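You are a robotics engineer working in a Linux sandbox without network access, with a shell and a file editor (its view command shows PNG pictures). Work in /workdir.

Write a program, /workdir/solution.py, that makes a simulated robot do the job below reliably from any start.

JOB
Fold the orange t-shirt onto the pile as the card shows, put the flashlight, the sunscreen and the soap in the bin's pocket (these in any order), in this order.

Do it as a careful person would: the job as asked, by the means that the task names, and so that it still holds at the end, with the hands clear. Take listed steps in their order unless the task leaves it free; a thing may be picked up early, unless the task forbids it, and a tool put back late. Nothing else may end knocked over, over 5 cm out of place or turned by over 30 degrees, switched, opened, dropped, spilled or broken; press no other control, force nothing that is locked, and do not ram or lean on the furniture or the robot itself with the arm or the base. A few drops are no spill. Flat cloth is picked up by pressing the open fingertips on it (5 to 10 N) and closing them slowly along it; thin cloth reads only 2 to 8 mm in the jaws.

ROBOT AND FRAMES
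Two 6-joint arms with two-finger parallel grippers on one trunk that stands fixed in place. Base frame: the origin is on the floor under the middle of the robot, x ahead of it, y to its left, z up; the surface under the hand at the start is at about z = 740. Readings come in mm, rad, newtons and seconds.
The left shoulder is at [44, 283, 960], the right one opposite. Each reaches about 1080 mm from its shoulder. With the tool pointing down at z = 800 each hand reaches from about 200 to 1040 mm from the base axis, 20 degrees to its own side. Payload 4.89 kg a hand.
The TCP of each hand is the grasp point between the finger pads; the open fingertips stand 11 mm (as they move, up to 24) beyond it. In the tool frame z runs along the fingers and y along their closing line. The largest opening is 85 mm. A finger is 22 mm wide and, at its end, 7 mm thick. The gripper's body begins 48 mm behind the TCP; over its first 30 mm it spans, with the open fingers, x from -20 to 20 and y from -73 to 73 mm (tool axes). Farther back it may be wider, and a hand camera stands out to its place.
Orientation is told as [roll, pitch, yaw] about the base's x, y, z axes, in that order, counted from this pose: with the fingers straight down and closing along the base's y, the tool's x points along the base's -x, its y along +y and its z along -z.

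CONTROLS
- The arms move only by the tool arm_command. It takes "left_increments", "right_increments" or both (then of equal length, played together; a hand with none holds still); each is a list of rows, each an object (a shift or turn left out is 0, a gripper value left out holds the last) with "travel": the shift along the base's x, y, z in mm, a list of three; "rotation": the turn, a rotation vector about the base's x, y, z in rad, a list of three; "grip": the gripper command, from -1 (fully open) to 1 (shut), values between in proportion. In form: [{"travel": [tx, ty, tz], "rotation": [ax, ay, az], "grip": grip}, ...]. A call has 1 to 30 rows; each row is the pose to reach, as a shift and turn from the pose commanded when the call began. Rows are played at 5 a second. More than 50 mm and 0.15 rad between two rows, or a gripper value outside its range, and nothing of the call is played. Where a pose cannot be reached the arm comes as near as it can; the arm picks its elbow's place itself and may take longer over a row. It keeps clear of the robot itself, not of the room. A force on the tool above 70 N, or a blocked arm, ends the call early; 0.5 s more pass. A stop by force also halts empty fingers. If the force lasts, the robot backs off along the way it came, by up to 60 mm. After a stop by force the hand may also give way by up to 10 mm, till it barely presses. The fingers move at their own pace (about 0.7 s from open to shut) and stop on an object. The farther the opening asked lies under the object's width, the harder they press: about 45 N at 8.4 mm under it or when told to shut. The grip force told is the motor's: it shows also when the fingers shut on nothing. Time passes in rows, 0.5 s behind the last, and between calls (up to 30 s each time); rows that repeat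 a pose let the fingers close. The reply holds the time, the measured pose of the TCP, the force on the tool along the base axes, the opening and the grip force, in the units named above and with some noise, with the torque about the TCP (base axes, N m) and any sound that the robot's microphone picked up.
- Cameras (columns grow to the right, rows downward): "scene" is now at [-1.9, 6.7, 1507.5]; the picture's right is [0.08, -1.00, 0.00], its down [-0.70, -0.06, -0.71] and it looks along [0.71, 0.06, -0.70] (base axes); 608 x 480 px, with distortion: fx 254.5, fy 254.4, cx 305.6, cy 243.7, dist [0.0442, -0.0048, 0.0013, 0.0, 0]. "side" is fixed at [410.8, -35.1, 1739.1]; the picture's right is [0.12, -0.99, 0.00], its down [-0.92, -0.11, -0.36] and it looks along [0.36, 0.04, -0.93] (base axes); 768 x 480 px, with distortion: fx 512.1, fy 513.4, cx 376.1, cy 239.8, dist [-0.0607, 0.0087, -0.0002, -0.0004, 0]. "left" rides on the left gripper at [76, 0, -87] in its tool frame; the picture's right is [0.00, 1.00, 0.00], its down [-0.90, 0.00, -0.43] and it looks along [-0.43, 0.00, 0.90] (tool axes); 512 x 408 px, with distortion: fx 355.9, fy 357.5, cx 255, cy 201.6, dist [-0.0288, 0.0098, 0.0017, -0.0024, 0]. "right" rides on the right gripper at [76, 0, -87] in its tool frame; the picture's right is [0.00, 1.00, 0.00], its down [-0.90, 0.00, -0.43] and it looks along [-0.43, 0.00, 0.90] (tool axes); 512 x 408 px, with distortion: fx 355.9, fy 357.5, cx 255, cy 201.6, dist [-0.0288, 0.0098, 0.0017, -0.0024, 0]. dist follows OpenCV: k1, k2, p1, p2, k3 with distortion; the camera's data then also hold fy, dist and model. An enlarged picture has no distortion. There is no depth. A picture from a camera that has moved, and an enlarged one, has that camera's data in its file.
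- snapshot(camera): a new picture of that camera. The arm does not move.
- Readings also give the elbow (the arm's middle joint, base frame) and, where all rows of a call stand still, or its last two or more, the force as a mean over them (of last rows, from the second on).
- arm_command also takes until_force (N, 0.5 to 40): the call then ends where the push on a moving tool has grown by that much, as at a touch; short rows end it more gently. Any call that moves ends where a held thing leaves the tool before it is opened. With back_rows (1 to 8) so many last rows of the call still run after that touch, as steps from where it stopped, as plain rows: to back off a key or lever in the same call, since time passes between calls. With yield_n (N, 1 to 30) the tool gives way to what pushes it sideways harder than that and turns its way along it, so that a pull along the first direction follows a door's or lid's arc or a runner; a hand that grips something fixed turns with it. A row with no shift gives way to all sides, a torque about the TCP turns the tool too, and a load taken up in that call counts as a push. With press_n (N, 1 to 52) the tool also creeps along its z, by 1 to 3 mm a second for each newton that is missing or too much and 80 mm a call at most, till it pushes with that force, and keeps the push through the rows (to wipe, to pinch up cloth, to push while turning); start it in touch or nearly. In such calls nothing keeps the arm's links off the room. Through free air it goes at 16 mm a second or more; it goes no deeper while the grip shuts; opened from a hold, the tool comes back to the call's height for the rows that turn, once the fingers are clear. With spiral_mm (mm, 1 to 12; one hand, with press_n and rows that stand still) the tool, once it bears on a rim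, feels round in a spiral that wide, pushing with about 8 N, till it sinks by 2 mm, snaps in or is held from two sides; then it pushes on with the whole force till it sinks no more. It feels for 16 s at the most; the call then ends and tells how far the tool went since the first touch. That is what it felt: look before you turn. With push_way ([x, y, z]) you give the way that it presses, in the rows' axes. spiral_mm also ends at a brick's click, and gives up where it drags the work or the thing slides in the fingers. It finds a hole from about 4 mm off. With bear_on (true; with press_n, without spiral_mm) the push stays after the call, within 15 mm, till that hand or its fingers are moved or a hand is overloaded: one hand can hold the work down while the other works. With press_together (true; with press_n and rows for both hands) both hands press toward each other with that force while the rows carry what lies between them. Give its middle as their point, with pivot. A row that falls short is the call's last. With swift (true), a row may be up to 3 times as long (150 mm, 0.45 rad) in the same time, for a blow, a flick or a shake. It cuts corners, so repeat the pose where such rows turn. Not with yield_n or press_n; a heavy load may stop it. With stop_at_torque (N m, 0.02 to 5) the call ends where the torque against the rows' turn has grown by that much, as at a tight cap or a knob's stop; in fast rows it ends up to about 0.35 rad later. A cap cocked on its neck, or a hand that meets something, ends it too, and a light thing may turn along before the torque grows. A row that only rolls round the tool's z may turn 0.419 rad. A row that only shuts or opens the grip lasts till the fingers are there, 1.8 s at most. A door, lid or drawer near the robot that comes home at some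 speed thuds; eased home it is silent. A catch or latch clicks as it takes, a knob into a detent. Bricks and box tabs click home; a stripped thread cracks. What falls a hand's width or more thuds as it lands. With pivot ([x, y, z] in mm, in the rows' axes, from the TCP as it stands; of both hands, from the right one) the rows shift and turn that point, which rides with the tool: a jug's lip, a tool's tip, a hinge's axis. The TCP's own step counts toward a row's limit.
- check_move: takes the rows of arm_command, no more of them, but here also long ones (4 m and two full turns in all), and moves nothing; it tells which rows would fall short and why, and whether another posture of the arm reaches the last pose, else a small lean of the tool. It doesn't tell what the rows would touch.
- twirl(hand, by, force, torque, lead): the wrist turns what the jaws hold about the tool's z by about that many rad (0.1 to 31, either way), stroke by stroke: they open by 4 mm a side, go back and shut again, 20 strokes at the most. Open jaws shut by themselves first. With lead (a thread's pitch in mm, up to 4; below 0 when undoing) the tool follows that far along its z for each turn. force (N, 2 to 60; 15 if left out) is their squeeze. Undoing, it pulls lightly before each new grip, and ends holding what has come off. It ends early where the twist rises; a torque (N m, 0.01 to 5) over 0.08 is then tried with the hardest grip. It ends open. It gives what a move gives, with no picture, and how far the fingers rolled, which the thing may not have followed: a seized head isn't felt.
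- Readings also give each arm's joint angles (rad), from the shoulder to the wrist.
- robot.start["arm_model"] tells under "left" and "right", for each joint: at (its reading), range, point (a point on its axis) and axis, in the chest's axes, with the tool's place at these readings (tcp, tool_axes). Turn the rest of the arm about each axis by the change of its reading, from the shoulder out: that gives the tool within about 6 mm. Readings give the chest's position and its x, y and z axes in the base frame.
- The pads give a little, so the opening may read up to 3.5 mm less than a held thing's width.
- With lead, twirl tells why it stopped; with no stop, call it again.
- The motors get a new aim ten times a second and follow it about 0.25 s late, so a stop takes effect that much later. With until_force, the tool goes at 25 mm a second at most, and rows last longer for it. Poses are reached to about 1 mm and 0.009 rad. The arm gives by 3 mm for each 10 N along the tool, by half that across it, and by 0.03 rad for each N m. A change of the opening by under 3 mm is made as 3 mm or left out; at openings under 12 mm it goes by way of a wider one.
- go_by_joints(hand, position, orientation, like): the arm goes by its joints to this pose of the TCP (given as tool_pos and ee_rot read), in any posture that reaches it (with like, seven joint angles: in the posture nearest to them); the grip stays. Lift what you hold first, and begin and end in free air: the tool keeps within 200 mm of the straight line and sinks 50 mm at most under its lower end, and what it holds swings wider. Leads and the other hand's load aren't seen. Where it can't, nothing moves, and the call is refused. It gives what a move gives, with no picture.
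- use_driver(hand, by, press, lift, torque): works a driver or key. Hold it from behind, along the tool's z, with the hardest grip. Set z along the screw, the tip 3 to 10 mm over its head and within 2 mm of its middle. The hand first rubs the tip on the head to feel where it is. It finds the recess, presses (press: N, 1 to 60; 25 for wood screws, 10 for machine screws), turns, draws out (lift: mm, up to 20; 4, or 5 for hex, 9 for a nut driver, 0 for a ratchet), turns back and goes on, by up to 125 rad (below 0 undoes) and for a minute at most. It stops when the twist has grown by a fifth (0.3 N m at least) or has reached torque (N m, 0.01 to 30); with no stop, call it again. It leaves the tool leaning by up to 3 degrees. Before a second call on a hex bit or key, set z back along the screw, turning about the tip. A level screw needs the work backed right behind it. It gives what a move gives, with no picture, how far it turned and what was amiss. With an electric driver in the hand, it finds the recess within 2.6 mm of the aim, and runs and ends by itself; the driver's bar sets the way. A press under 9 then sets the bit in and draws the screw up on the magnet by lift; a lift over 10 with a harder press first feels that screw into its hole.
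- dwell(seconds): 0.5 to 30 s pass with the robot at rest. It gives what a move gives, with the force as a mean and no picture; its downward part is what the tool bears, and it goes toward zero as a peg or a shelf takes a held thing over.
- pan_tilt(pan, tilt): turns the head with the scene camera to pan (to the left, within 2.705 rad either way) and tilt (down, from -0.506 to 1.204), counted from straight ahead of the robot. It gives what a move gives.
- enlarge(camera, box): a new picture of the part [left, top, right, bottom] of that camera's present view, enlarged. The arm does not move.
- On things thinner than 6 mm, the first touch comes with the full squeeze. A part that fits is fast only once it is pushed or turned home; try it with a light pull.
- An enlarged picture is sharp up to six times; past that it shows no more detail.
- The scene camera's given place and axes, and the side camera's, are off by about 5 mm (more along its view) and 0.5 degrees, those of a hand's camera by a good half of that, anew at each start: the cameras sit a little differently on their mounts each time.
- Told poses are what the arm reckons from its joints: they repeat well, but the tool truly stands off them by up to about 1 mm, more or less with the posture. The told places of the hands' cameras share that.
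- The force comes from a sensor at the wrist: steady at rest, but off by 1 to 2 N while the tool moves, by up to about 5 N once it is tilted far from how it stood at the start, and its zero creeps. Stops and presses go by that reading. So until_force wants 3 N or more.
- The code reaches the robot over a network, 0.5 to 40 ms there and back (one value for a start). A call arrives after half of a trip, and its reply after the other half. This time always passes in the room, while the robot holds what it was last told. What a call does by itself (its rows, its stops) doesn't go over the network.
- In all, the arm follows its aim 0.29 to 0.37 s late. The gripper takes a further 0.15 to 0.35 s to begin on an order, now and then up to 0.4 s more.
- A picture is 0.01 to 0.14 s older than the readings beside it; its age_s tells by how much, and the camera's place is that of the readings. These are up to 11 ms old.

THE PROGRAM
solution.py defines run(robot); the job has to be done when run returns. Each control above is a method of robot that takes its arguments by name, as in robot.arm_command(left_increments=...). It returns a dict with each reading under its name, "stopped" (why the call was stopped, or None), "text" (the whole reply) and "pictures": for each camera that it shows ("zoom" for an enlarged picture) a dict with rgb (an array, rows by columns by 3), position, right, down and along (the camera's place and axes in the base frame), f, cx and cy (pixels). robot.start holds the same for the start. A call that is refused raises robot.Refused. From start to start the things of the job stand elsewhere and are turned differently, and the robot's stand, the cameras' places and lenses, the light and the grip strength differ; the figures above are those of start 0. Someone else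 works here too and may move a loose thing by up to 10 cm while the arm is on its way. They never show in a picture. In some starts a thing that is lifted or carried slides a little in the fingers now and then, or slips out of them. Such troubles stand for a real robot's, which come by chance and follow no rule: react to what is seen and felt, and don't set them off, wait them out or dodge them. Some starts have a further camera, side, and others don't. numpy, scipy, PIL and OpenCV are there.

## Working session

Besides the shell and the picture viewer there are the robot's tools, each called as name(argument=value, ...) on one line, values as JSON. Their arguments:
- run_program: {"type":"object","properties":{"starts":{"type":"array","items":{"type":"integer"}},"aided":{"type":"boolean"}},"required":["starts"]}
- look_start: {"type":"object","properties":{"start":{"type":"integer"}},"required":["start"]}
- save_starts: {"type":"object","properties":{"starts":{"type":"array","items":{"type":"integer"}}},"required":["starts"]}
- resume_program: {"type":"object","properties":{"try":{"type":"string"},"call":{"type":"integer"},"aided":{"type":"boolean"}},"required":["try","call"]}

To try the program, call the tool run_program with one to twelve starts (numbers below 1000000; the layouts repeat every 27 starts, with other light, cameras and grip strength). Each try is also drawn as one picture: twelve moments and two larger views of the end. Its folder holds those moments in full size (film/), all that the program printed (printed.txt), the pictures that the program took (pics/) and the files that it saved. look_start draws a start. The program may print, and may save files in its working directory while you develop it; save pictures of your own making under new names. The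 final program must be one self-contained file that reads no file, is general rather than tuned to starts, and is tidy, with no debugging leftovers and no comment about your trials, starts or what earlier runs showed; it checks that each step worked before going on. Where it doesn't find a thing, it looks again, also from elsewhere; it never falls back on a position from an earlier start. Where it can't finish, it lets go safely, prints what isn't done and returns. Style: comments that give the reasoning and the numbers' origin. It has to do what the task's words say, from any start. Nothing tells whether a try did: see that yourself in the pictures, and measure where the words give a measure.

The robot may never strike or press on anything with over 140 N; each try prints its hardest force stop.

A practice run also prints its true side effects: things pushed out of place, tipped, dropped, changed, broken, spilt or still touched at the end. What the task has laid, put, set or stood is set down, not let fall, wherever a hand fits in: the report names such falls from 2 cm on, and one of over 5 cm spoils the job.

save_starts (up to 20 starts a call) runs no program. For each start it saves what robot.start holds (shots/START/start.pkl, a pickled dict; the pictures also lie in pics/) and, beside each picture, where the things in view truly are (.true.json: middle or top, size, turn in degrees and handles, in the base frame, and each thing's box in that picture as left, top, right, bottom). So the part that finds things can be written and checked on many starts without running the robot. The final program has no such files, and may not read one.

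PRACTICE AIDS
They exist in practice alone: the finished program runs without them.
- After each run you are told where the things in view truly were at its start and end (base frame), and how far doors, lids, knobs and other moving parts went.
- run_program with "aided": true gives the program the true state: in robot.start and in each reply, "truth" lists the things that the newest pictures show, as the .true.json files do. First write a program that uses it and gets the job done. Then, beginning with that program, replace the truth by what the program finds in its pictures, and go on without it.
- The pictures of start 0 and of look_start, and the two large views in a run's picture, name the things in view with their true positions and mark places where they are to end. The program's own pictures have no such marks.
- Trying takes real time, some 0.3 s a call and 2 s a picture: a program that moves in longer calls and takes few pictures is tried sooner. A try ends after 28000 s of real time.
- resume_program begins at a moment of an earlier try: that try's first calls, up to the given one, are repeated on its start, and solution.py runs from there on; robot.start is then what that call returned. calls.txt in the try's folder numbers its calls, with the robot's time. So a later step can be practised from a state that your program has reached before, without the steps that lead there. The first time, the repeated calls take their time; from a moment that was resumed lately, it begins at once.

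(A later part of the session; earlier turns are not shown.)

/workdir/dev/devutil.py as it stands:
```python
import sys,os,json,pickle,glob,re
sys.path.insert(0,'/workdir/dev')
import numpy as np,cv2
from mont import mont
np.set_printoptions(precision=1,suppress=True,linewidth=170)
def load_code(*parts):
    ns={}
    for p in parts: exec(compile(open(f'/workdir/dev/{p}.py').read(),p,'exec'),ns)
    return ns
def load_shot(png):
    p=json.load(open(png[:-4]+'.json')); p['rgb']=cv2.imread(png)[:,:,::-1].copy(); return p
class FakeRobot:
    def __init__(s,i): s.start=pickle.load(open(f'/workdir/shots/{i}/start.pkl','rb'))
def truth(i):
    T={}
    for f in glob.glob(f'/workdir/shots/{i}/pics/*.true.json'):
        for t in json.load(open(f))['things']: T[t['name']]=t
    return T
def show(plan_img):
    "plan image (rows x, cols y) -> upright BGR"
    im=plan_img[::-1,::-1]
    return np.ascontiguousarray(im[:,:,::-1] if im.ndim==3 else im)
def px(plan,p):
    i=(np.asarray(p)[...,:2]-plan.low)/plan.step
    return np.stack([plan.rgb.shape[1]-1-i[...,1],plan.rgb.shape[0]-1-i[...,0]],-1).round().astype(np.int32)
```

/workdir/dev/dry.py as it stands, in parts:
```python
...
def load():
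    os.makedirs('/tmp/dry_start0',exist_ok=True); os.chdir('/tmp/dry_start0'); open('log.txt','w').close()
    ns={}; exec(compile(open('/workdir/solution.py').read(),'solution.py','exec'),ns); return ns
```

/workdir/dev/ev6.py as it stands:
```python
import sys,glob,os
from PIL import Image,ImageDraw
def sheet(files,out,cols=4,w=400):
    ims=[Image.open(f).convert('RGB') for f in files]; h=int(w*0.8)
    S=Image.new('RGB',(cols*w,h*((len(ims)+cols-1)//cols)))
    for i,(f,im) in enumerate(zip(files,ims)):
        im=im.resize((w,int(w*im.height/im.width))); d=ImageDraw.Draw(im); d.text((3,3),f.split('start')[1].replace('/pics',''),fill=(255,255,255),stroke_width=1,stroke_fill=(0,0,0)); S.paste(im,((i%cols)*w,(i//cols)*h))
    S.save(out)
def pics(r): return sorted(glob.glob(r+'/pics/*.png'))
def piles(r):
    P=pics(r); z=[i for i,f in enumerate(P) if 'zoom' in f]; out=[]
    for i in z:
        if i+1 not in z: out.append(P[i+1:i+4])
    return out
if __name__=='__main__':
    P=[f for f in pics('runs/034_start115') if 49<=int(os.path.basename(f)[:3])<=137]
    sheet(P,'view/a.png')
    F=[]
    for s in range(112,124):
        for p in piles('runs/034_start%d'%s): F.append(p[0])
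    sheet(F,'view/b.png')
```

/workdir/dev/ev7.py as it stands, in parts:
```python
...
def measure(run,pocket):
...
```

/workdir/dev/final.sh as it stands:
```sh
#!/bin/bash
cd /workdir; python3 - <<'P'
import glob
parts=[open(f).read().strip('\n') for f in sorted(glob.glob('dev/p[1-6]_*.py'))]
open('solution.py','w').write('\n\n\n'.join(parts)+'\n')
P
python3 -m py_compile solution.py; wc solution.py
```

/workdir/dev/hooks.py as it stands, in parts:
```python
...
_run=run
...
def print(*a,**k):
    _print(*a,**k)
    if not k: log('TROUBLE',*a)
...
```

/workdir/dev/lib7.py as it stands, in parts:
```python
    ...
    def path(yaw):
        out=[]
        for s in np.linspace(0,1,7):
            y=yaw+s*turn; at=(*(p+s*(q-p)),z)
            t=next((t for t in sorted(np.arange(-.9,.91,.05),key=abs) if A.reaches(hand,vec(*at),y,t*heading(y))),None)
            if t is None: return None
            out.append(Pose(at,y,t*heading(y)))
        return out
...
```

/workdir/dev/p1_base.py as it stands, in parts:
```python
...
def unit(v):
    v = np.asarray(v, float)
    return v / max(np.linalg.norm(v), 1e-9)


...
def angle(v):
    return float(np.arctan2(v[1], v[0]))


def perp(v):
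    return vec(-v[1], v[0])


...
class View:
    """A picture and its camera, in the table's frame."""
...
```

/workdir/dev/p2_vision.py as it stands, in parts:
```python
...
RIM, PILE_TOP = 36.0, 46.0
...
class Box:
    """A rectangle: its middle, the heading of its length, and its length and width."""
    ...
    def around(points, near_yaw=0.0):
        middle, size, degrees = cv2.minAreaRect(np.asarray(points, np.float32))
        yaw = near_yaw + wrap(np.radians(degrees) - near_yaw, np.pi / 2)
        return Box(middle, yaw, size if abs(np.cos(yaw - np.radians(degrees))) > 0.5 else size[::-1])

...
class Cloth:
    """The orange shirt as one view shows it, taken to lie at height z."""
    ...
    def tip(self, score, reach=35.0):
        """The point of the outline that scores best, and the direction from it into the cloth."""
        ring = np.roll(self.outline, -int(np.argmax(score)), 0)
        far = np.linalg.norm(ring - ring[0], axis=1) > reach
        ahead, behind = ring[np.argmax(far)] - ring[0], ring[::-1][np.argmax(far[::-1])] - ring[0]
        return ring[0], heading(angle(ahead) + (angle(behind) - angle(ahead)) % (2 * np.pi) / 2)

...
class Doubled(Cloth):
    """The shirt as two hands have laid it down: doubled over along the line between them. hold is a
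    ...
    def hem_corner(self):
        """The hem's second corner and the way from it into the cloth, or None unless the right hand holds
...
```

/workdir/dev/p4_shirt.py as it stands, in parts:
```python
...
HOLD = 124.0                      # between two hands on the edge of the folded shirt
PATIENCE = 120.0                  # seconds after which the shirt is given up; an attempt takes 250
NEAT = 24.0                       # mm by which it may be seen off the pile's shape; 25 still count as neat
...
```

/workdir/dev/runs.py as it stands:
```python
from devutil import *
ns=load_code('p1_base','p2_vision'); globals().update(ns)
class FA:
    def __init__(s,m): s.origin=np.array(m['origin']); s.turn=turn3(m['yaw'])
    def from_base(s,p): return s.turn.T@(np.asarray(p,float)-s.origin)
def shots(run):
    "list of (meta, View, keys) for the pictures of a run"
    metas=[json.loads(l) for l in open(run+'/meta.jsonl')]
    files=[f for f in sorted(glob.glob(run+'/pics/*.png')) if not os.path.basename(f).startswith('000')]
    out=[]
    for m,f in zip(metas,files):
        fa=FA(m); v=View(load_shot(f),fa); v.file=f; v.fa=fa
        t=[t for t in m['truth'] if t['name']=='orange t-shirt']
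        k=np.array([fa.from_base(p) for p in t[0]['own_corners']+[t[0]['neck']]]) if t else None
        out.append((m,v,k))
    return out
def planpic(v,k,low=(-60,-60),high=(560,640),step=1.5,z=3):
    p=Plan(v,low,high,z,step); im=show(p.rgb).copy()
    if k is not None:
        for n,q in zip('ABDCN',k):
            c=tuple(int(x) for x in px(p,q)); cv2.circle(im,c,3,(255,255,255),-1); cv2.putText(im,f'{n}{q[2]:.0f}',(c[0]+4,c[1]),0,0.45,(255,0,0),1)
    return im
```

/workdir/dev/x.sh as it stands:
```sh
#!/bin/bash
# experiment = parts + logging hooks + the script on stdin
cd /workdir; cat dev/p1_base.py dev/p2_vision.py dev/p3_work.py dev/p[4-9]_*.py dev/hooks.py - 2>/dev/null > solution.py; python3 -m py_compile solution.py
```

```bash
cd /workdir; python3 - <<'E'
import sys; sys.path.insert(0,'dev')
from ev6 import *
P=pics('runs/035_start124'); print([os.path.basename(f) for f in P])
sheet([f for f in P if 4<=int(os.path.basename(f)[:3])<=135][:12],'view/a.png')
F=[]
for s in (125,126,127,128):
    for p in piles('runs/035_start%d'%s): F+=[p[0],p[2]]
sheet(F,'view/b.png')
E
cd dev; python3 - <<'E'
from ev7 import *
for s,p in {125:(675,78,-178),126:(696,36,-179),127:(738,-45,-170),128:(687,-140,-165)}.items(): measure('../runs/035_start%d'%s,p)
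E
grep -n "class Doubled" -A75 p2_vision.py
```

```text
['000_left.png', '000_right.png', '000_scene.png', '000_side.png', '002_left.png', '003_right.png', '010_left.png', '018_right.png', '029_left.png', '041_right.png', '052_left.png', '064_right.png', '069_right.png', '081_left.png', '091_right.png', '096_right.png', '106_left.png', '116_right.png', '127_left.png', '137_right.png', '139_right.png', '141_right.png', '151_right.png', '153_right.png', '155_right.png', '164_right.png', '166_right.png', '168_right.png', '178_right.png']
125 100 137 edges near,right,far,left [ 1.  5. -2.  7.] size [-1. 13.] short 15 up 6 stick 0
126 098 136 edges near,right,far,left [-5.  9. -1. 11.] size [-6. 20.] short 10 up 14 stick 6
127 100 137 edges near,right,far,left [-3.  6.  0. 14.] size [-2. 20.] short 11 up 6 stick 3
128 099 137 edges near,right,far,left [-4.  0.  2. -2.] size [-3. -1.] short 16 up 6 stick 1
273:class Doubled(Cloth):
274-    """The shirt as two hands have laid it down: doubled over along the line between them. hold is a
275-    frame from the right hand along about that line."""
276-
277-    # Pairs of points of the flat shirt by which it may have hung, either way round: a corner of the
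278-    # hem and a shoulder, such a corner and a sleeve, or both sleeves.
279-    HOLDS = [ends[::order] for order in (1, -1) for ends in (
280-        *[((0, -HALF_BODY), other) for other in ((435, 60), (410, 0), (333, 245), (375, 160))],
281-        *[((333, -245), other) for other in ((333, 245), (255, 195))])]
282-
283-    def __init__(self, view, hold):
284-        super().__init__(view)
285-        along, depth = hold.local(self.outline).T
286-        near, far = self.outline[np.argmin(along + 0.7 * depth)], self.outline[np.argmax(along - 0.7 * depth)]
287-        self.crease = Box(near, angle(far - near), (dist(near, far), 0))
288-
289-    def hem_corner(self):
290-        """The hem's second corner and the way from it into the cloth, or None unless the right hand holds
291-        the first. The hem then runs straight from that hand, at about 1.1 rad to the crease, and ends
292-        square after some 270 mm. A sleeve makes that line shorter or notched, a shoulder ends it bluntly."""
293-        local = self.crease.local(self.outline)
294-        score = local @ (-0.6, 1)
295-        tip, inward = self.tip(score, 40)
296-        hem = self.crease.local(tip)
297-        ring = np.roll(local, -int(np.argmax(score)), 0)
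298-        bow = ring[:np.argmin(np.linalg.norm(ring, axis=1)) + 1] @ perp(unit(hem))
299-        square = inward @ unit(self.crease.middle - tip) > 0.51
300-        straight = -23 < bow.min() and bow.max() < 28
301-        if 215 < np.linalg.norm(hem) < 310 and angle(hem) > 0.92 and square and straight:
302-            return tip, inward
303-        return None
304-
305-    def shoulder(self):
306-        """Where the shoulder lies by which it is to be hung. The flat shirt is doubled between each pair
307-        of HOLDS, shrunk and skewed a little, and what covers this one best tells."""
308-        def cells(points):
309-            return set(map(tuple, (points // 10).astype(int).tolist()))
310-
311-        seen, fits = cells(self.crease.local(self.points[::3])), []
312-        flat = np.argwhere(flat_shirt()[::5, ::5]) * 5 - FLAT_ZERO
313-        for (near, far), shrink, skew in itertools.product(self.HOLDS, (0.7, 0.85, 1.0), (-0.1, 0.0, 0.1)):
314-            line = Box(near, angle(np.subtract(far, near)))
315-            # The half that is turned over has its sides changed round.
316-            points = line.local(np.vstack([flat, (NECK, 72 * self.side * np.sign(line.local((NECK, 0))[1]))]))
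317-            points[:, 1] = np.abs(points[:, 1])
318-            points = points @ [[self.crease.size[0] / dist(near, far), 0], [skew, shrink]]
319-            drawn = cells(points)
320-            fits.append((len(drawn & seen) / len(drawn | seen), self.crease.place(points[-1])))
321-        return max(fits, key=lambda fit: fit[0])[1]
322-
323-
324-# The small things: the size of the coloured body, its length first, and how far its long edges are
325-# rounded off. The sunscreen's white cap, 22 mm across, makes it 94 mm long.
326-BODIES = {"sunscreen": ((71, 44, 26), 4), "soap": ((84, 52, 28), 2), "flashlight": ((90, 30, 30), 9)}
327-CAP = np.array([(*(11 * heading(a)), z) for a in np.arange(12) * np.pi / 6 for z in (71, 94)])
328-
329-
330-class Thing(Box):
331-    """A small thing's footprint, its height, and the part of its picture that these explain."""
332-
333-    def __init__(self, name, middle, yaw, size, height, match=1.0):
334-        super().__init__(middle, yaw, size)
335-        self.name, self.height, self.match = name, height, match
336-        self.fallen = name == "sunscreen" and height < 94
337-
338-
339-def thing_outline(view, name, pile):
340-    """The outline of the thing's colour, as cast on the table from the camera, or None. It is
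341-    sought from the bin rightwards, but not on the pile, where the shirt's print has such colours."""
342-    tints = Tints(view.rgb)
343-    # The soap reads (0.35, 0.70), the sunscreen (0.14, -0.7 to -1.2) and the flashlight (1.45, -0.13).
344-    mask = {"soap": (tints.red > 0.14) & (tints.blue > 0.33),
345-            "sunscreen": (tints.blue < -0.36) & (tints.red > -0.05) & (tints.red < 0.3),
346-            "flashlight": (tints.red + tints.blue > 0.45) & (np.abs(tints.blue + 0.2) < 0.3)}[name]
347-    parts = []
348-    for contour in cv2.findContours(opened(mask).astype(np.uint8), cv2.RETR_EXTERNAL, cv2.CHAIN_APPROX_SIMPLE)[0]:
```

View /workdir/view/a.png

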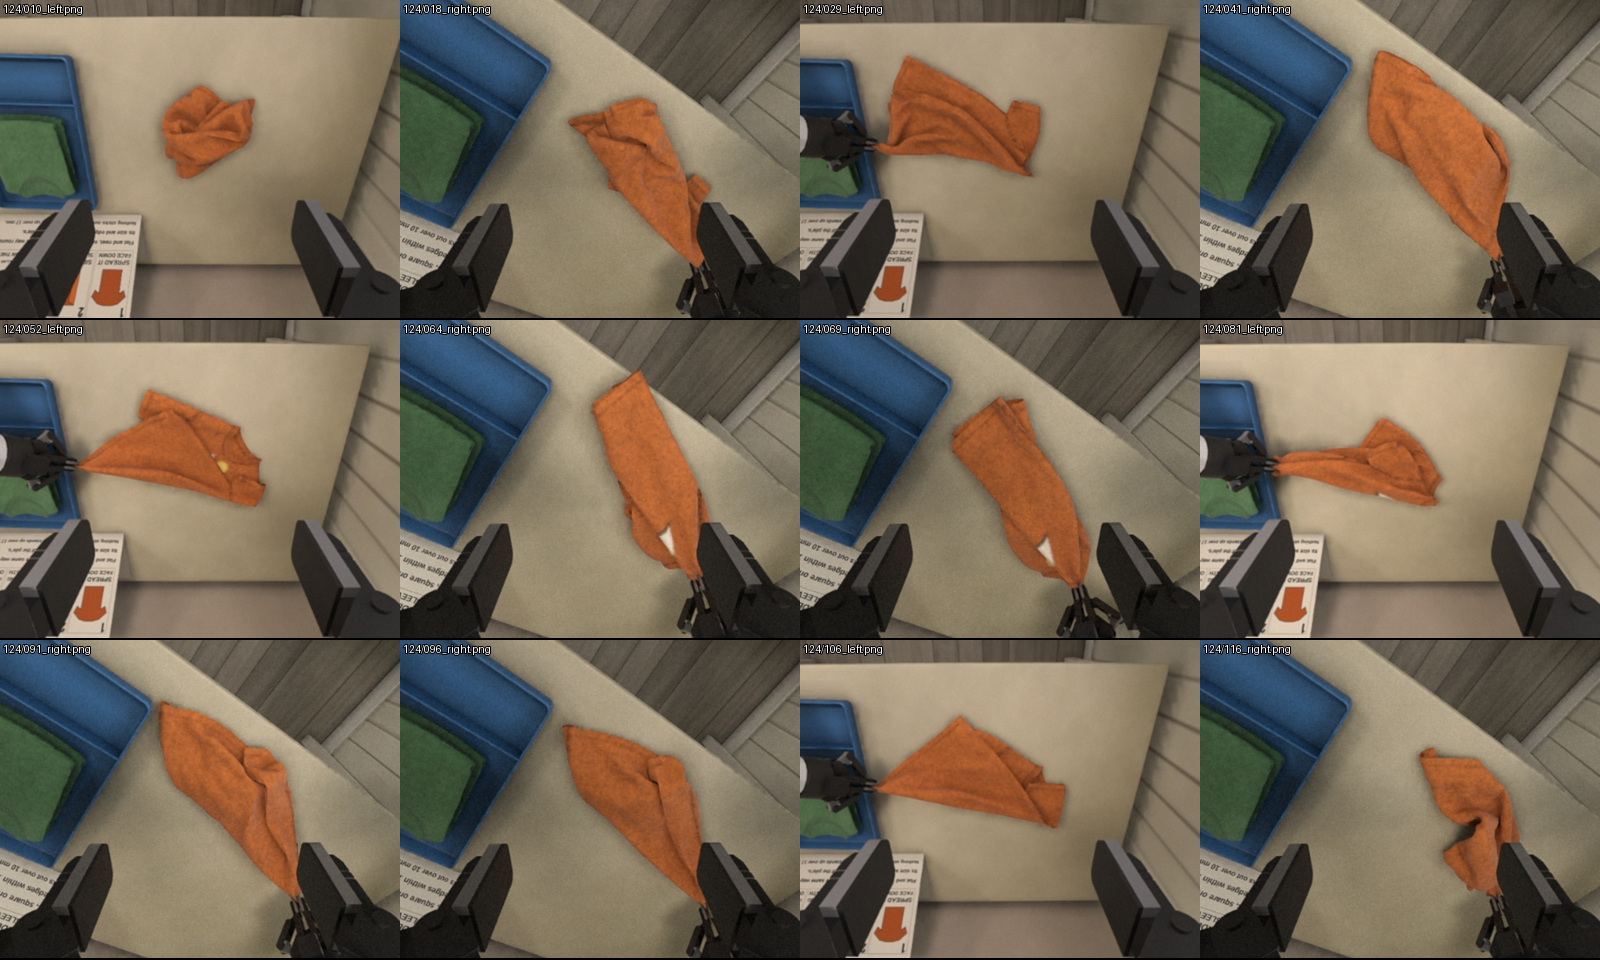

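View /workdir/view/b.png

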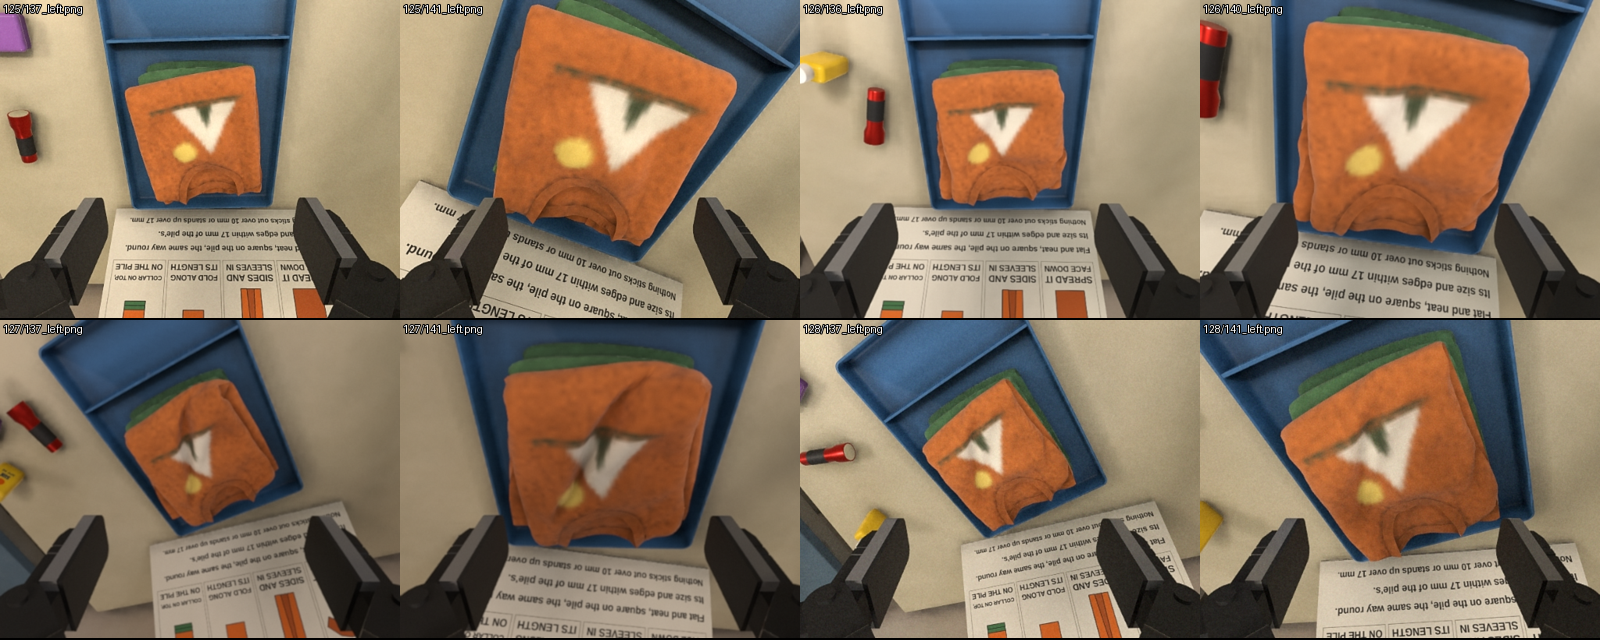

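```bash
cd /workdir/dev; cat > ev8.py <<'E'
from runs import *
from ev6 import pics,sheet
import re
POCKET={112:(646,-109,179),113:(691,-151,-176),114:(760,-98,176),115:(725,51,172),116:(679,-4,-167),117:(670,-21,-171),119:(692,6,-180),120:(733,-7,-173),121:(662,42,-172),122:(672,139,167),123:(657,-41,-175),124:(690,19,178),125:(675,78,-178),126:(696,36,-179),127:(738,-45,-170),128:(687,-140,-165)}
def metrics(d):
    local=d.crease.local(d.outline); score=local@(-0.6,1); tip,inward=d.tip(score,40); hem=d.crease.local(tip)
    ring=np.roll(local,-int(np.argmax(score)),0); part=ring[:np.argmin(np.linalg.norm(ring,axis=1))+1]; bow=part@perp(unit(hem)); al=part@unit(hem)
    return 'len %.0f ang %.2f sq %.2f bow %.0f(at %.0f) %.0f(at %.0f) crease %.0f area %.0f ok %s'%(np.linalg.norm(hem),angle(hem),inward@unit(d.crease.middle-tip),bow.min(),al[bow.argmin()],bow.max(),al[bow.argmax()],d.crease.size[0],d.area/1000,d.hem_corner() is not None)
def all_():
  for s,(x,y,a) in POCKET.items():
    run=glob.glob('../runs/03[45]_start%d'%s)[0]; P=pics(run)
    fa=FA(dict(origin=np.array([x-90,y+150,740.]),yaw=0.))
    for i,f in enumerate(P[:-1]):
        if i>6 and 'right' in P[i-1] and 'left' in f:
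            v=View(load_shot(f),fa); j=json.load(open(f[:-4]+'.json'))
            if j['position'][2]<1290: continue
            try: d=Doubled(v,Box((250,40),1.35))
            except Trouble: continue
            if d.crease.size[0]>330: yield s,f,d
if __name__=='__main__':
    F=[]
    for s,f,d in all_():
        print(s,os.path.basename(f)[:3],metrics(d))
        if d.hem_corner() is None or int(os.path.basename(f)[:3])>40: F.append(f)
    sheet(F,'../view/a.png',5,320)
E
python3 ev8.py; ls dh*.py; sed -n 1,40p dh3.py
```

```text
112 029 len 282 ang 1.13 sq 0.63 bow -7(at 69) 7(at 20) crease 480 area 94 ok True
113 029 len 282 ang 1.24 sq 0.76 bow -2(at 81) 10(at 13) crease 436 area 72 ok True
114 030 len 281 ang 1.22 sq 0.72 bow -1(at 39) 12(at 152) crease 435 area 76 ok True
115 030 len 276 ang 1.16 sq 0.60 bow -12(at 127) 2(at 3) crease 478 area 91 ok True
115 156 len 235 ang 1.14 sq 0.59 bow -4(at 207) 18(at 144) crease 453 area 74 ok True
115 232 len 213 ang 1.14 sq 0.67 bow -2(at 202) 20(at 35) crease 448 area 61 ok False
115 251 len 280 ang 1.04 sq 0.29 bow -23(at 223) 11(at 41) crease 477 area 79 ok False
115 269 len 128 ang 1.20 sq 0.62 bow -0(at 128) 31(at 42) crease 365 area 52 ok False
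115 287 len 208 ang 1.39 sq 0.60 bow -2(at 198) 15(at 99) crease 391 area 91 ok False
115 306 len 252 ang 0.93 sq 0.54 bow -0(at 249) 30(at 130) crease 450 area 70 ok False
115 336 len 160 ang 1.05 sq 0.43 bow -5(at 134) 9(at 22) crease 486 area 65 ok False
115 354 len 233 ang 1.06 sq 0.62 bow 0(at 0) 14(at 20) crease 462 area 76 ok True
116 031 len 276 ang 1.21 sq 0.69 bow -4(at 12) 8(at 146) crease 447 area 75 ok True
117 029 len 280 ang 1.17 sq 0.66 bow -2(at 271) 14(at 25) crease 467 area 87 ok True
119 030 len 287 ang 1.21 sq 0.71 bow -1(at 282) 11(at 96) crease 442 area 85 ok True
120 029 len 264 ang 1.31 sq 0.76 bow -20(at 22) 12(at 185) crease 422 area 76 ok True
121 029 len 272 ang 1.32 sq 0.66 bow -5(at 69) 20(at 151) crease 399 area 73 ok True
121 162 len 252 ang 1.07 sq 0.61 bow -16(at 62) 4(at 4) crease 480 area 74 ok True
121 197 len 308 ang 0.96 sq 0.69 bow -2(at 283) 10(at 76) crease 490 area 83 ok True
121 319 len 273 ang 1.09 sq 0.74 bow -3(at 24) 9(at 114) crease 456 area 72 ok True
122 031 len 277 ang 1.20 sq 0.70 bow -2(at 11) 12(at 153) crease 435 area 79 ok True
123 029 len 287 ang 1.14 sq 0.65 bow -5(at 22) 3(at 3) crease 474 area 84 ok True
124 029 len 254 ang 1.27 sq 0.72 bow -30(at 31) 5(at 198) crease 426 area 73 ok False
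124 052 len 277 ang 1.02 sq 0.41 bow -37(at 209) 5(at 15) crease 486 area 80 ok False
124 081 len 323 ang 0.69 sq 0.29 bow -35(at 242) 40(at 40) crease 443 area 56 ok False
124 106 len 291 ang 0.92 sq 0.60 bow -4(at 240) 5(at 4) crease 499 area 78 ok False
124 127 len 262 ang 0.67 sq 0.57 bow -5(at 180) 8(at 93) crease 387 area 47 ok False
125 030 len 284 ang 1.23 sq 0.67 bow -2(at 32) 13(at 99) crease 441 area 80 ok True
126 029 len 282 ang 1.20 sq 0.68 bow -6(at 88) 12(at 28) crease 451 area 80 ok True
127 031 len 272 ang 1.22 sq 0.66 bow -10(at 70) 12(at 11) crease 436 area 78 ok True
128 030 len 275 ang 1.20 sq 0.65 bow -10(at 66) 8(at 191) crease 428 area 68 ok True
dh1.py
dh2.py
dh3.py
import pickle,numpy as np,collections
R=pickle.load(open('/tmp/dh2.pkl','rb'))
acc=lambda r,b=0.9:185<r['d']<310 and r['b']>b and r['sq']>0.51 and r['lo']>-23 and r['hi']<28
print('true',{k:np.percentile([r[k] for r in R if r['ok']],(0,2,5,50,95,98,100)).round(2).tolist() for k in('d','b','area','slo','shi')})
for r in R:
    if acc(r) and not r['ok']: print(r['c'],*[round(float(r[k]),2) for k in('d','b','sq','area','slo','shi')],{k:round(float(max(v)[0]),2) for k,v in r['fits'].items() if k in('nh','hn')})
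print('true rejected',[(r['c'],round(r['d']),round(r['b'],2),round(float(r['sq']),2),round(r['lo']),round(r['hi'])) for r in R if r['ok'] and not acc(r)])
for use in (('nh','sh','hs','ss'),('nh','sh','hs','ss','hn'),('nh','sh','hs','ss','hn','hn2'),('nh','nh2','sh','hs','ss','hn','hn2')):
  for lo in (0.5,0.6):
    C=collections.Counter();N=collections.Counter()
    for r in R:
        if not acc(r): N[r['c']]+=1; C[r['c']]+=max(f for u in use for f in r['fits'][u] if f[2]>lo)[1]<110
    print(use,lo,sum(C.values()),sum(N.values()),{k:f'{C[k]}/{N[k]}' for k in N})
```

View /workdir/view/a.png

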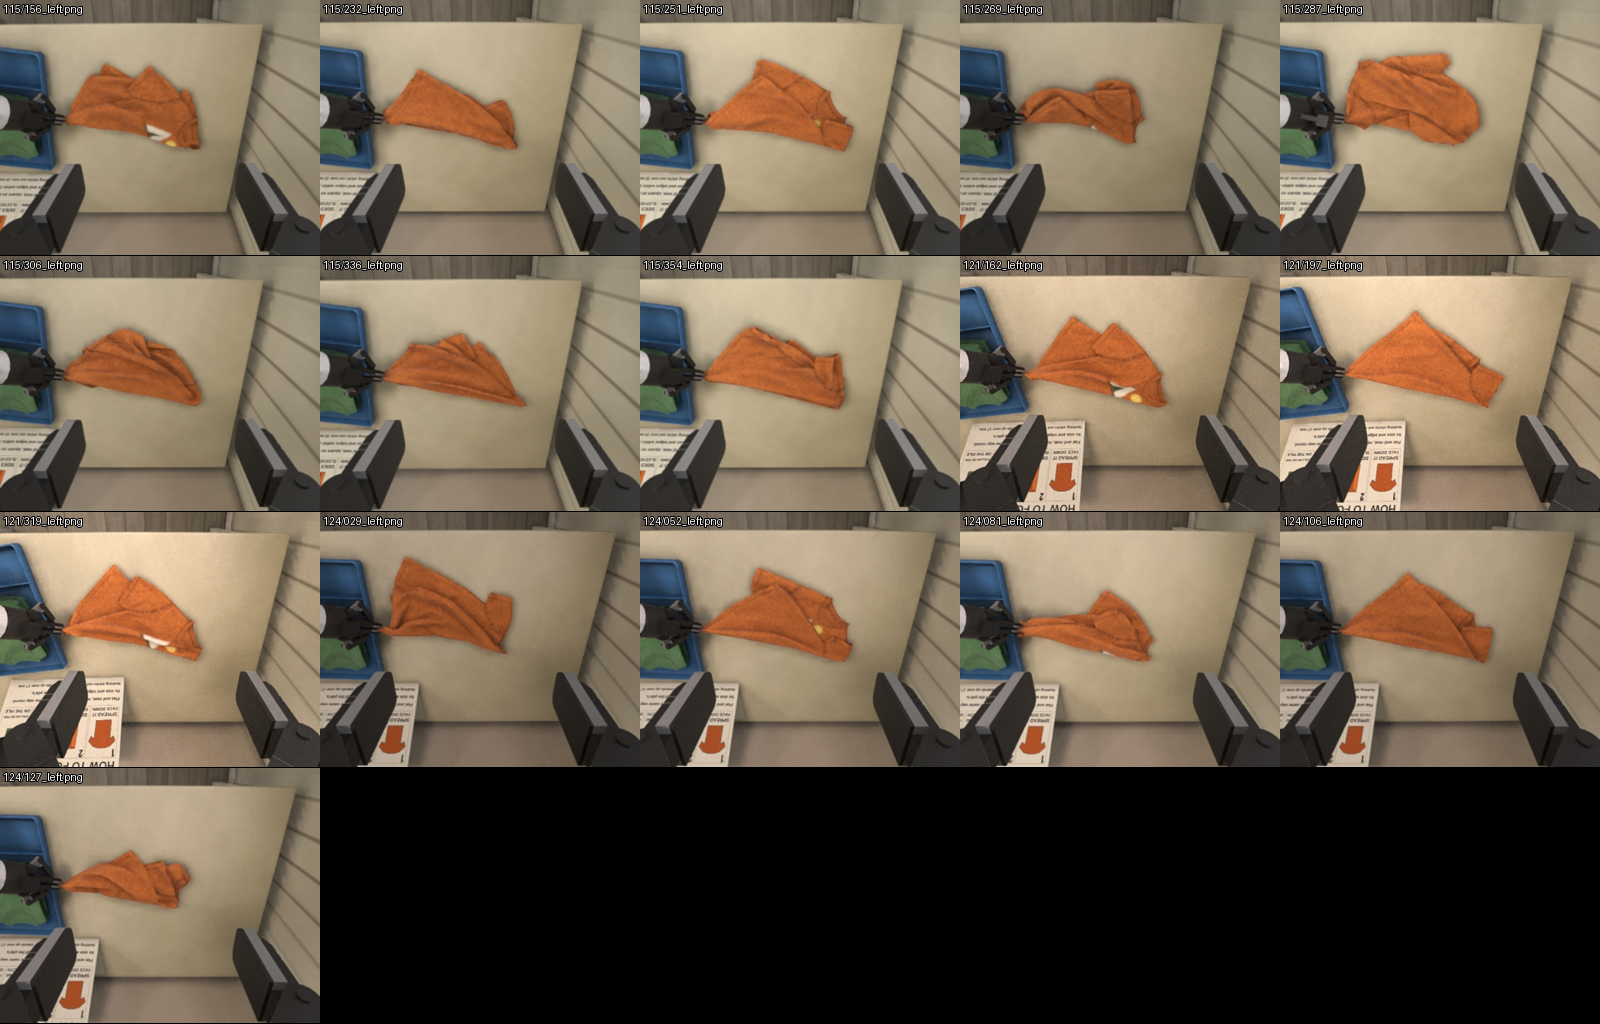

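```bash
cd /workdir/dev; cat dh1.py dh2.py; python3 - <<'E'
import pickle,numpy as np
R=pickle.load(open('/tmp/dh2.pkl','rb'))
for dl,b,lo in ((215,0.92,-23),(205,0.92,-23),(215,0.88,-23),(215,0.85,-23),(215,0.92,-40),(205,0.88,-23)):
    acc=lambda r:dl<r['d']<310 and r['b']>b and r['sq']>0.51 and r['lo']>lo and r['hi']<28
    print(dl,b,lo,'true',sum(acc(r) for r in R if r['ok']),sum(bool(r['ok']) for r in R),'false',sum(acc(r) for r in R if not r['ok']),sum(not r['ok'] for r in R))
E
```

```text
from runs import *
import pickle
out=[]
for run in sorted(glob.glob('/workdir/runs/029_*')):
    for m,v,k in shots(run):
        if m['who'][:3]==['picture','look','take_hem']:
            R=np.array(m['hands']['right']); 
            r='ABDCN'[np.argmin(np.linalg.norm(k[:,:2]-R[:2],axis=1))]
            l='ABDCN'[np.argmax((k[:,:2]-R[:2])@heading(1.35)-0.5*(k[:,:2]-R[:2])@perp(heading(1.35)))]
            d=dict(v.__dict__); d.pop('fa'); out.append(dict(run=run[-11:],n=m['n'],v=d,k=k,R=R,first=False,cls=''.join({'A':'h','B':'h','C':'s','D':'s','N':'n'}[c] for c in l+r)))
pickle.dump(out,open('/tmp/diag3.pkl','wb'))
out.sort(key=lambda x:x['cls']); ims=[];names=[]
for x in out:
    v=View.__new__(View); v.__dict__.update(x['v']); c=Doubled(v,Box(x['R'][:2],1.35))
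    ims.append(planpic(v,x['k'],step=2.8,low=(-10,-20),high=(400,540))); names.append(f"{x['run'][-2:]}:{x['n']} {x['cls']} {'+' if c.hem_corner() else '-'}")
mont(ims,8,'/workdir/view/a.png',names,1.0); print(len(out))
from runs import *
import pickle,collections
D=pickle.load(open('/tmp/diag.pkl','rb')); D2=pickle.load(open('/tmp/diag2.pkl','rb'))
for x,y in zip(D,D2): x['cls']=y['cls']
D+=pickle.load(open('/tmp/diag3.pkl','rb'))
H={'nh':[((0,-152),(435,60)),((0,-152),(410,0))],'sh':[((0,-152),(333,245)),((0,-152),(375,160))],'ss':[((333,-245),(333,245)),((333,-245),(255,195)),((255,195),(333,-245))],
 'nh2':[((0,-152),(435,-60)),((0,-152),(400,110)),((0,-100),(435,-30))]}
H['hs']=[e[::-1] for e in H['sh']]; H['hn']=[e[::-1] for e in H['nh']]; H['hn2']=[e[::-1] for e in H['nh2']]
flat=np.argwhere(flat_shirt()[::5,::5])*5-FLAT_ZERO
def grid(p):
    g=np.zeros((70,50),bool); i=((p+(50,100))//10).astype(int).clip(0,(69,49)); g[i[:,0],i[:,1]]=1; return g
rows=[]
for x in D:
    v=View.__new__(View); v.__dict__.update(x['v']); c=Doubled(v,Box(x['R'][:2],1.35)); k=x['k'][:,:2]
    local=c.crease.local(c.outline); score=local@(-0.6,1); tip,inward=c.tip(score,40); hem=c.crease.local(tip)
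    ring=np.roll(local,-int(np.argmax(score)),0); bow=ring[:np.argmin(np.linalg.norm(ring,axis=1))+1]@perp(unit(hem))
    ok=x['cls'][1]=='h' and np.linalg.norm(k[:2]-tip,axis=1).min()<35 and dist(*k[:2])>100
    seen=grid(c.crease.local(c.points)); fits={}
    for cl,HH in H.items():
        for (near,far),shrink,skew in itertools.product(HH,(0.55,0.7,0.85,1.0),(-0.1,0,0.1)):
            line=Box(near,angle(np.subtract(far,near))); p=line.local(np.vstack([flat,(NECK,72*c.side*np.sign(line.local((NECK,0))[1]))])); p[:,1]=abs(p[:,1])
            p=p@[[c.crease.size[0]/dist(near,far),0],[skew,shrink]]; g=grid(p); s=c.crease.place(p[-1]); s=c.outline[np.argmin(np.linalg.norm(c.outline-s,axis=1))]
            fits.setdefault(cl,[]).append(((g&seen).sum()/(g|seen).sum(),dist(s,k[4]),shrink))
    # the edge beyond the tip: how far it bows inward on the next 160 mm
    back=ring[::-1]; j=np.argmax(np.linalg.norm(back-hem,axis=1)>150); side=(back[:j]-hem)@perp(unit(back[j]-hem))
    rows.append(dict(c=x['cls']+('1' if x['first'] else ''),ok=bool(ok),d=np.hypot(*hem),b=angle(hem),sq=inward@unit(c.crease.middle-tip),lo=bow.min(),hi=bow.max(),fits=fits,area=c.area,n=c.crease.size[0],slo=side.min(),shi=side.max()))
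pickle.dump(rows,open('/tmp/dh2.pkl','wb'))
215 0.92 -23 true 123 132 false 6 123
205 0.92 -23 true 125 132 false 7 123
215 0.88 -23 true 124 132 false 6 123
215 0.85 -23 true 124 132 false 6 123
215 0.92 -40 true 123 132 false 11 123
205 0.88 -23 true 126 132 false 7 123
```

```bash
cd /workdir/dev; cp ../solution.py old/v28/solution_120.py; python3 - <<'E'
s=open('p2_vision.py').read()
old=s[s.index("        bow = ring[:np.argmin"):s.index("            return tip, inward\n        return None\n\n    def shoulder")]
new='''        edge = ring[:np.argmin(np.linalg.norm(ring, axis=1)) + 1]
        bow = edge @ perp(unit(hem))
        square = inward @ unit(self.crease.middle - tip) > 0.51
        # Next to the hand a notch means less, as the fingers may have drawn the corner out into a tail.
        straight = np.all((np.where(edge @ unit(hem) < 80, -40, -23) < bow) & (bow < 28))
        if 205 < np.linalg.norm(hem) < 310 and angle(hem) > 0.88 and square and straight:
'''
open('p2_vision.py','w').write(s.replace(old,new))
E
python3 - <<'E'
from runs import *
import pickle
D=pickle.load(open('/tmp/diag.pkl','rb')); D2=pickle.load(open('/tmp/diag2.pkl','rb'))
for x,y in zip(D,D2): x['cls']=y['cls']
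D+=pickle.load(open('/tmp/diag3.pkl','rb')); R=pickle.load(open('/tmp/dh2.pkl','rb'))
t=f=0
for x,r in zip(D,R):
    v=View.__new__(View); v.__dict__.update(x['v']); a=Doubled(v,Box(x['R'][:2],1.35)).hem_corner() is not None
    t+=a and r['ok']; f+=a and not r['ok']
print('true',t,'of 132; false',f,'of 123')
E
python3 ev8.py | awk '{print $1,$2,$NF}' | tr '\n' ';'
```

```text
true 126 of 132; false 8 of 123
112 029 True;113 029 True;114 030 True;115 030 True;115 156 True;115 232 True;115 251 False;115 269 False;115 287 True;115 306 False;115 336 False;115 354 True;116 031 True;117 029 True;119 030 True;120 029 True;121 029 True;121 162 True;121 197 True;121 319 True;122 031 True;123 029 True;124 029 True;124 052 False;124 081 False;124 106 True;124 127 False;125 030 True;126 029 True;127 031 True;128 030 True;
```

```bash
cd /workdir/dev; sed -i 's/if 205 < np.linalg.norm(hem) < 310/if 210 < np.linalg.norm(hem) < 310/' p2_vision.py; grep -n "^PILE" p*.py; cat > ev9.py <<'E'
from runs import *
for run in sorted(glob.glob('/workdir/runs/02[0-9]_*')):
    if not os.path.exists(run+'/meta.jsonl'): continue
    try: S=shots(run)
    except Exception as e: continue
    prev=False
    for m,v,k in S:
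        now=len(m['who'])>2 and ('misfit' in m['who'] or 'check_pile' in m['who'])
        if now and not prev:
            T=[t for t in m['truth'] if t['name']=='orange t-shirt']; G=[t for t in m['truth'] if 'green' in t['name']]
            if T:
                c=Cloth(v,PILE_TOP+12); b=Box.around(c.outline); 
                print(run[-12:],'seen',b.size.round(),'yaw %.0f'%np.degrees(b.yaw+m['yaw']),{k:T[0][k] for k in T[0] if k in('size','turn','turn_deg')},[g.get('size') for g in G][:1])
        prev=now
E
python3 ev9.py | tail -40; python3 - <<'E'
import json,glob
for f in sorted(glob.glob('/workdir/runs/02[0-9]_*/meta.jsonl'))[-1:]:
    m=json.loads(open(f).readlines()[-1]); print(m['who'],[t for t in m['truth'] if 'shirt' in t['name']])
E
```

```text
p2_vision.py:8:PILE = vec(229.0, 189.0)          # length and width of the folded shirts in it
s/020_start0 seen [221. 212.] yaw -10 {} [[189.0, 229.0, 21.0]]
s/020_start1 seen [222. 188.] yaw 6 {} [[189.0, 229.0, 21.0]]
/020_start11 seen [224. 186.] yaw -3 {} [[189.0, 229.0, 21.0]]
/020_start11 seen [228. 176.] yaw -2 {} [[189.0, 229.0, 21.0]]
/020_start12 seen [213. 190.] yaw 9 {} [[189.0, 229.0, 21.0]]
/020_start14 seen [202. 207.] yaw -3 {} [[189.0, 229.0, 21.0]]
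/020_start17 seen [214. 189.] yaw 8 {} [[189.0, 229.0, 21.0]]
s/020_start2 seen [211. 177.] yaw -10 {} [[189.0, 229.0, 21.0]]
s/020_start3 seen [224. 179.] yaw 6 {} [[189.0, 229.0, 21.0]]
s/020_start5 seen [225. 190.] yaw 10 {} [[189.0, 229.0, 21.0]]
s/020_start6 seen [217. 193.] yaw 3 {} [[189.0, 229.0, 21.0]]
s/020_start7 seen [223. 187.] yaw -9 {} [[189.0, 229.0, 21.0]]
s/021_start0 seen [222. 189.] yaw -9 {} [[189.0, 229.0, 21.0]]
s/021_start0 seen [274. 191.] yaw -14 {} [[189.0, 229.0, 21.0]]
s/021_start1 seen [222. 190.] yaw 0 {} [[189.0, 229.0, 21.0]]
/021_start11 seen [222. 185.] yaw -2 {} [[189.0, 229.0, 21.0]]
/021_start12 seen [225. 182.] yaw 4 {} [[189.0, 229.0, 21.0]]
/021_start14 seen [217. 220.] yaw -13 {} [[189.0, 229.0, 21.0]]
/021_start17 seen [216. 202.] yaw 0 {} [[189.0, 229.0, 21.0]]
s/021_start2 seen [218. 183.] yaw -16 {} [[189.0, 229.0, 21.0]]
s/021_start3 seen [224. 195.] yaw 8 {} [[189.0, 229.0, 21.0]]
s/021_start5 seen [232. 190.] yaw 7 {} [[189.0, 229.0, 21.0]]
s/021_start7 seen [235. 186.] yaw -6 {} [[189.0, 229.0, 21.0]]
/026_start27 seen [215. 181.] yaw -9 {} [[189.0, 229.0, 21.0]]
/026_start29 seen [211. 181.] yaw -9 {} [[189.0, 229.0, 21.0]]
/026_start29 seen [217. 208.] yaw -11 {} [[189.0, 229.0, 21.0]]
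/026_start30 seen [212. 183.] yaw 8 {} [[189.0, 229.0, 21.0]]
/026_start30 seen [214. 200.] yaw 7 {} [[189.0, 229.0, 21.0]]
/026_start32 seen [224. 188.] yaw 8 {} [[189.0, 229.0, 21.0]]
/026_start33 seen [213. 184.] yaw -1 {} [[189.0, 229.0, 21.0]]
/026_start33 seen [224. 195.] yaw -4 {} [[189.0, 229.0, 21.0]]
/026_start38 seen [212. 186.] yaw 0 {} [[189.0, 229.0, 21.0]]
/026_start38 seen [220. 194.] yaw 0 {} [[189.0, 229.0, 21.0]]
/026_start41 seen [216. 194.] yaw -9 {} [[189.0, 229.0, 21.0]]
/026_start41 seen [214. 192.] yaw -12 {} [[189.0, 229.0, 21.0]]
/026_start44 seen [211. 198.] yaw 5 {} [[189.0, 229.0, 21.0]]
/026_start48 seen [215. 196.] yaw 15 {} [[189.0, 229.0, 21.0]]
/026_start51 seen [214. 194.] yaw -0 {} [[189.0, 229.0, 21.0]]
/026_start51 seen [220. 186.] yaw -0 {} [[189.0, 229.0, 21.0]]
['picture', 'look', 'spread', 'main'] [{'name': 'orange t-shirt', 'centre': [889.0, 340.0, 744.0], 'corners': [[680.0, 151.0, 744.0], [1060.0, 206.0, 749.0], [1010.0, 539.0, 748.0], [646.0, 464.0, 749.0]], 'top_z': 769.0, 'own_corners': [[680.0, 151.0, 744.0], [646.0, 464.0, 749.0], [975.0, 482.0, 741.0], [990.0, 155.0, 741.0]], 'lies_open': 0.93, 'neck': [1088.0, 371.0, 742.0]}]
```

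```bash
cd /workdir/dev && python3 ev8.py | awk '{print $1,$2,$NF}' | tr '\n' ';'; sed -i 's/^PATIENCE = 120.0                  #/PATIENCE = 1800.0                 #/' p4_shirt.py && ./final.sh && mkdir -p old/v29 && cp p[1-6]_*.py ../solution.py old/v29/ && sed -i 's/^PATIENCE = 1800.0                 #/PATIENCE = 60.0                   #/' ../solution.py && diff old/v28/solution.py ../solution.py
```

```text
112 029 True;113 029 True;114 030 True;115 030 True;115 156 True;115 232 True;115 251 False;115 269 False;115 287 False;115 306 False;115 336 False;115 354 True;116 031 True;117 029 True;119 030 True;120 029 True;121 029 True;121 162 True;121 197 True;121 319 True;122 031 True;123 029 True;124 029 True;124 052 False;124 081 False;124 106 True;124 127 False;125 030 True;126 029 True;127 031 True;128 030 True;  1880  13393 103865 solution.py
719c719,720
<         bow = ring[:np.argmin(np.linalg.norm(ring, axis=1)) + 1] @ perp(unit(hem))
---
>         edge = ring[:np.argmin(np.linalg.norm(ring, axis=1)) + 1]
>         bow = edge @ perp(unit(hem))
721,722c722,724
<         straight = -23 < bow.min() and bow.max() < 28
<         if 215 < np.linalg.norm(hem) < 310 and angle(hem) > 0.92 and square and straight:
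---
>         # Next to the hand a notch means less, as the fingers may have drawn the corner out into a tail.
>         straight = np.all((np.where(edge @ unit(hem) < 80, -40, -23) < bow) & (bow < 28))
>         if 210 < np.linalg.norm(hem) < 310 and angle(hem) > 0.88 and square and straight:
1135c1137
< PATIENCE = 750.0                  # seconds after which the shirt is given up; an attempt takes 250
---
> PATIENCE = 60.0                   # seconds after which the shirt is given up; an attempt takes 250
```

run_program(starts=[124])

```text
start 124: the program ran to its end; ended at 291 s after 152 calls; force stops 0; side effects: none; picture: runs/036_start124/film.png
truly, at the start (base frame, mm): orange t-shirt middle [826.0, 431.0, 766.0], its own corners (two of the hem, then the upper outer ends) [[844.0, 431.0, 741.0], [793.0, 473.0, 741.0], [760.0, 499.0, 745.0], [913.0, 385.0, 741.0]], the middle of its top edge [785.0, 539.0, 741.0], 24% lying open; flashlight middle [892.0, -199.0, 755.0], turned 125.0 degrees; bin's pocket top [690.0, 19.0, 744.0], turned 178.0 degrees; sunscreen middle [722.0, -340.0, 787.0], turned -163.0 degrees; soap middle [779.0, -228.0, 754.0], turned -113.0 degrees; camp bin middle [838.0, 14.0, 758.0], turned -92.0 degrees; folded green t-shirt middle [891.0, 9.0, 775.0], turned -91.0 degrees; folded green t-shirt middle [889.0, 11.0, 754.0], turned -93.0 degrees
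truly, at the end (base frame, mm): orange t-shirt middle [875.0, 9.0, 800.0], its own corners (two of the hem, then the upper outer ends) [[979.0, 22.0, 794.0], [985.0, -27.0, 795.0], [859.0, -23.0, 792.0], [903.0, 75.0, 807.0]], the middle of its top edge [977.0, 0.0, 792.0], 26% lying open; flashlight middle [688.0, -40.0, 759.0], turned 15.0 degrees; bin's pocket top [690.0, 19.0, 744.0], turned 178.0 degrees; sunscreen middle [690.0, 122.0, 791.0], turned 178.0 degrees; soap middle [690.0, 55.0, 758.0], turned -2.0 degrees
done
```

```bash
cd /workdir/dev && ./final.sh && cmp ../solution.py old/v29/solution.py && grep -n "^PATIENCE\|^NEAT" ../solution.py && diff ../runs/036_start124/solution.py ../solution.py; python3 - <<'E'
from ev7 import *
from ev6 import sheet,piles
measure('../runs/036_start124',(690,19,178))
P=pics('../runs/036_start124')
F=[P[8]]+piles('../runs/036_start124')[0][:1]
for s in list(range(112,129)):
    if s in (115,118,124): continue
    F.append(pics(glob.glob('../runs/03[45]_start%d'%s)[0])[-1])
sheet(F[:2]+[P[-1]]+F[2:],'../view/a.png',6,260)
E
cat > /tmp/whole.py <<'E'
PATIENCE=1800.0
def main(robot): _run(robot)
E
./x.sh < /tmp/whole.py; python3 mock.py 0,10,16,17; timeout 200 python3 mock2.py 2>&1 | tail -4; ./final.sh; cmp ../solution.py old/v29/solution.py && echo final-in-place; cd ..; awk 'length>120' solution.py | wc -l; grep -n -i "start [0-9]\|run [0-9]\|trial\|debug\|open(" solution.py; python3 -c "import solution; print(solution.run)"
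```

```text
  1880  13393 103865 solution.py
1137:PATIENCE = 1800.0                 # seconds after which the shirt is given up; an attempt takes 250
1138:NEAT = 24.0                       # mm by which it may be seen off the pile's shape; 25 still count as neat
1137c1137
< PATIENCE = 60.0                   # seconds after which the shirt is given up; an attempt takes 250
---
> PATIENCE = 1800.0                 # seconds after which the shirt is given up; an attempt takes 250
124 100 137 edges near,right,far,left [-3.  0. -6.  3.] size [-10.   3.] short 13 up 14 stick 5
0 True t=160 cpu 2.5 turns 2 touch 6 
10 False('it takes both hands to lay the shirt on the pile, and one does not reach there',) t=0 cpu 0.0 turns 0 touch 0 
16 True t=160 cpu 2.6 turns 2 touch 6 
17 True t=166 cpu 2.5 turns 3 touch 6 fold_in_half/bite:l fold_in_half:l lay_on_pile/bite:l
23 [] t=44 cpu 0.9 sun h60 | fla h60 | soa h60 
24 [] t=43 cpu 1.0 sun h60 | fla h60 | soa h60 
25 [] t=46 cpu 1.0 sun h60 | fla h60 | soa h60 
26 [] t=44 cpu 0.9 sun h60 | fla h60 | soa h60 
  1880  13393 103865 solution.py
final-in-place
0
<function run at 0x7f792ddae520>
```

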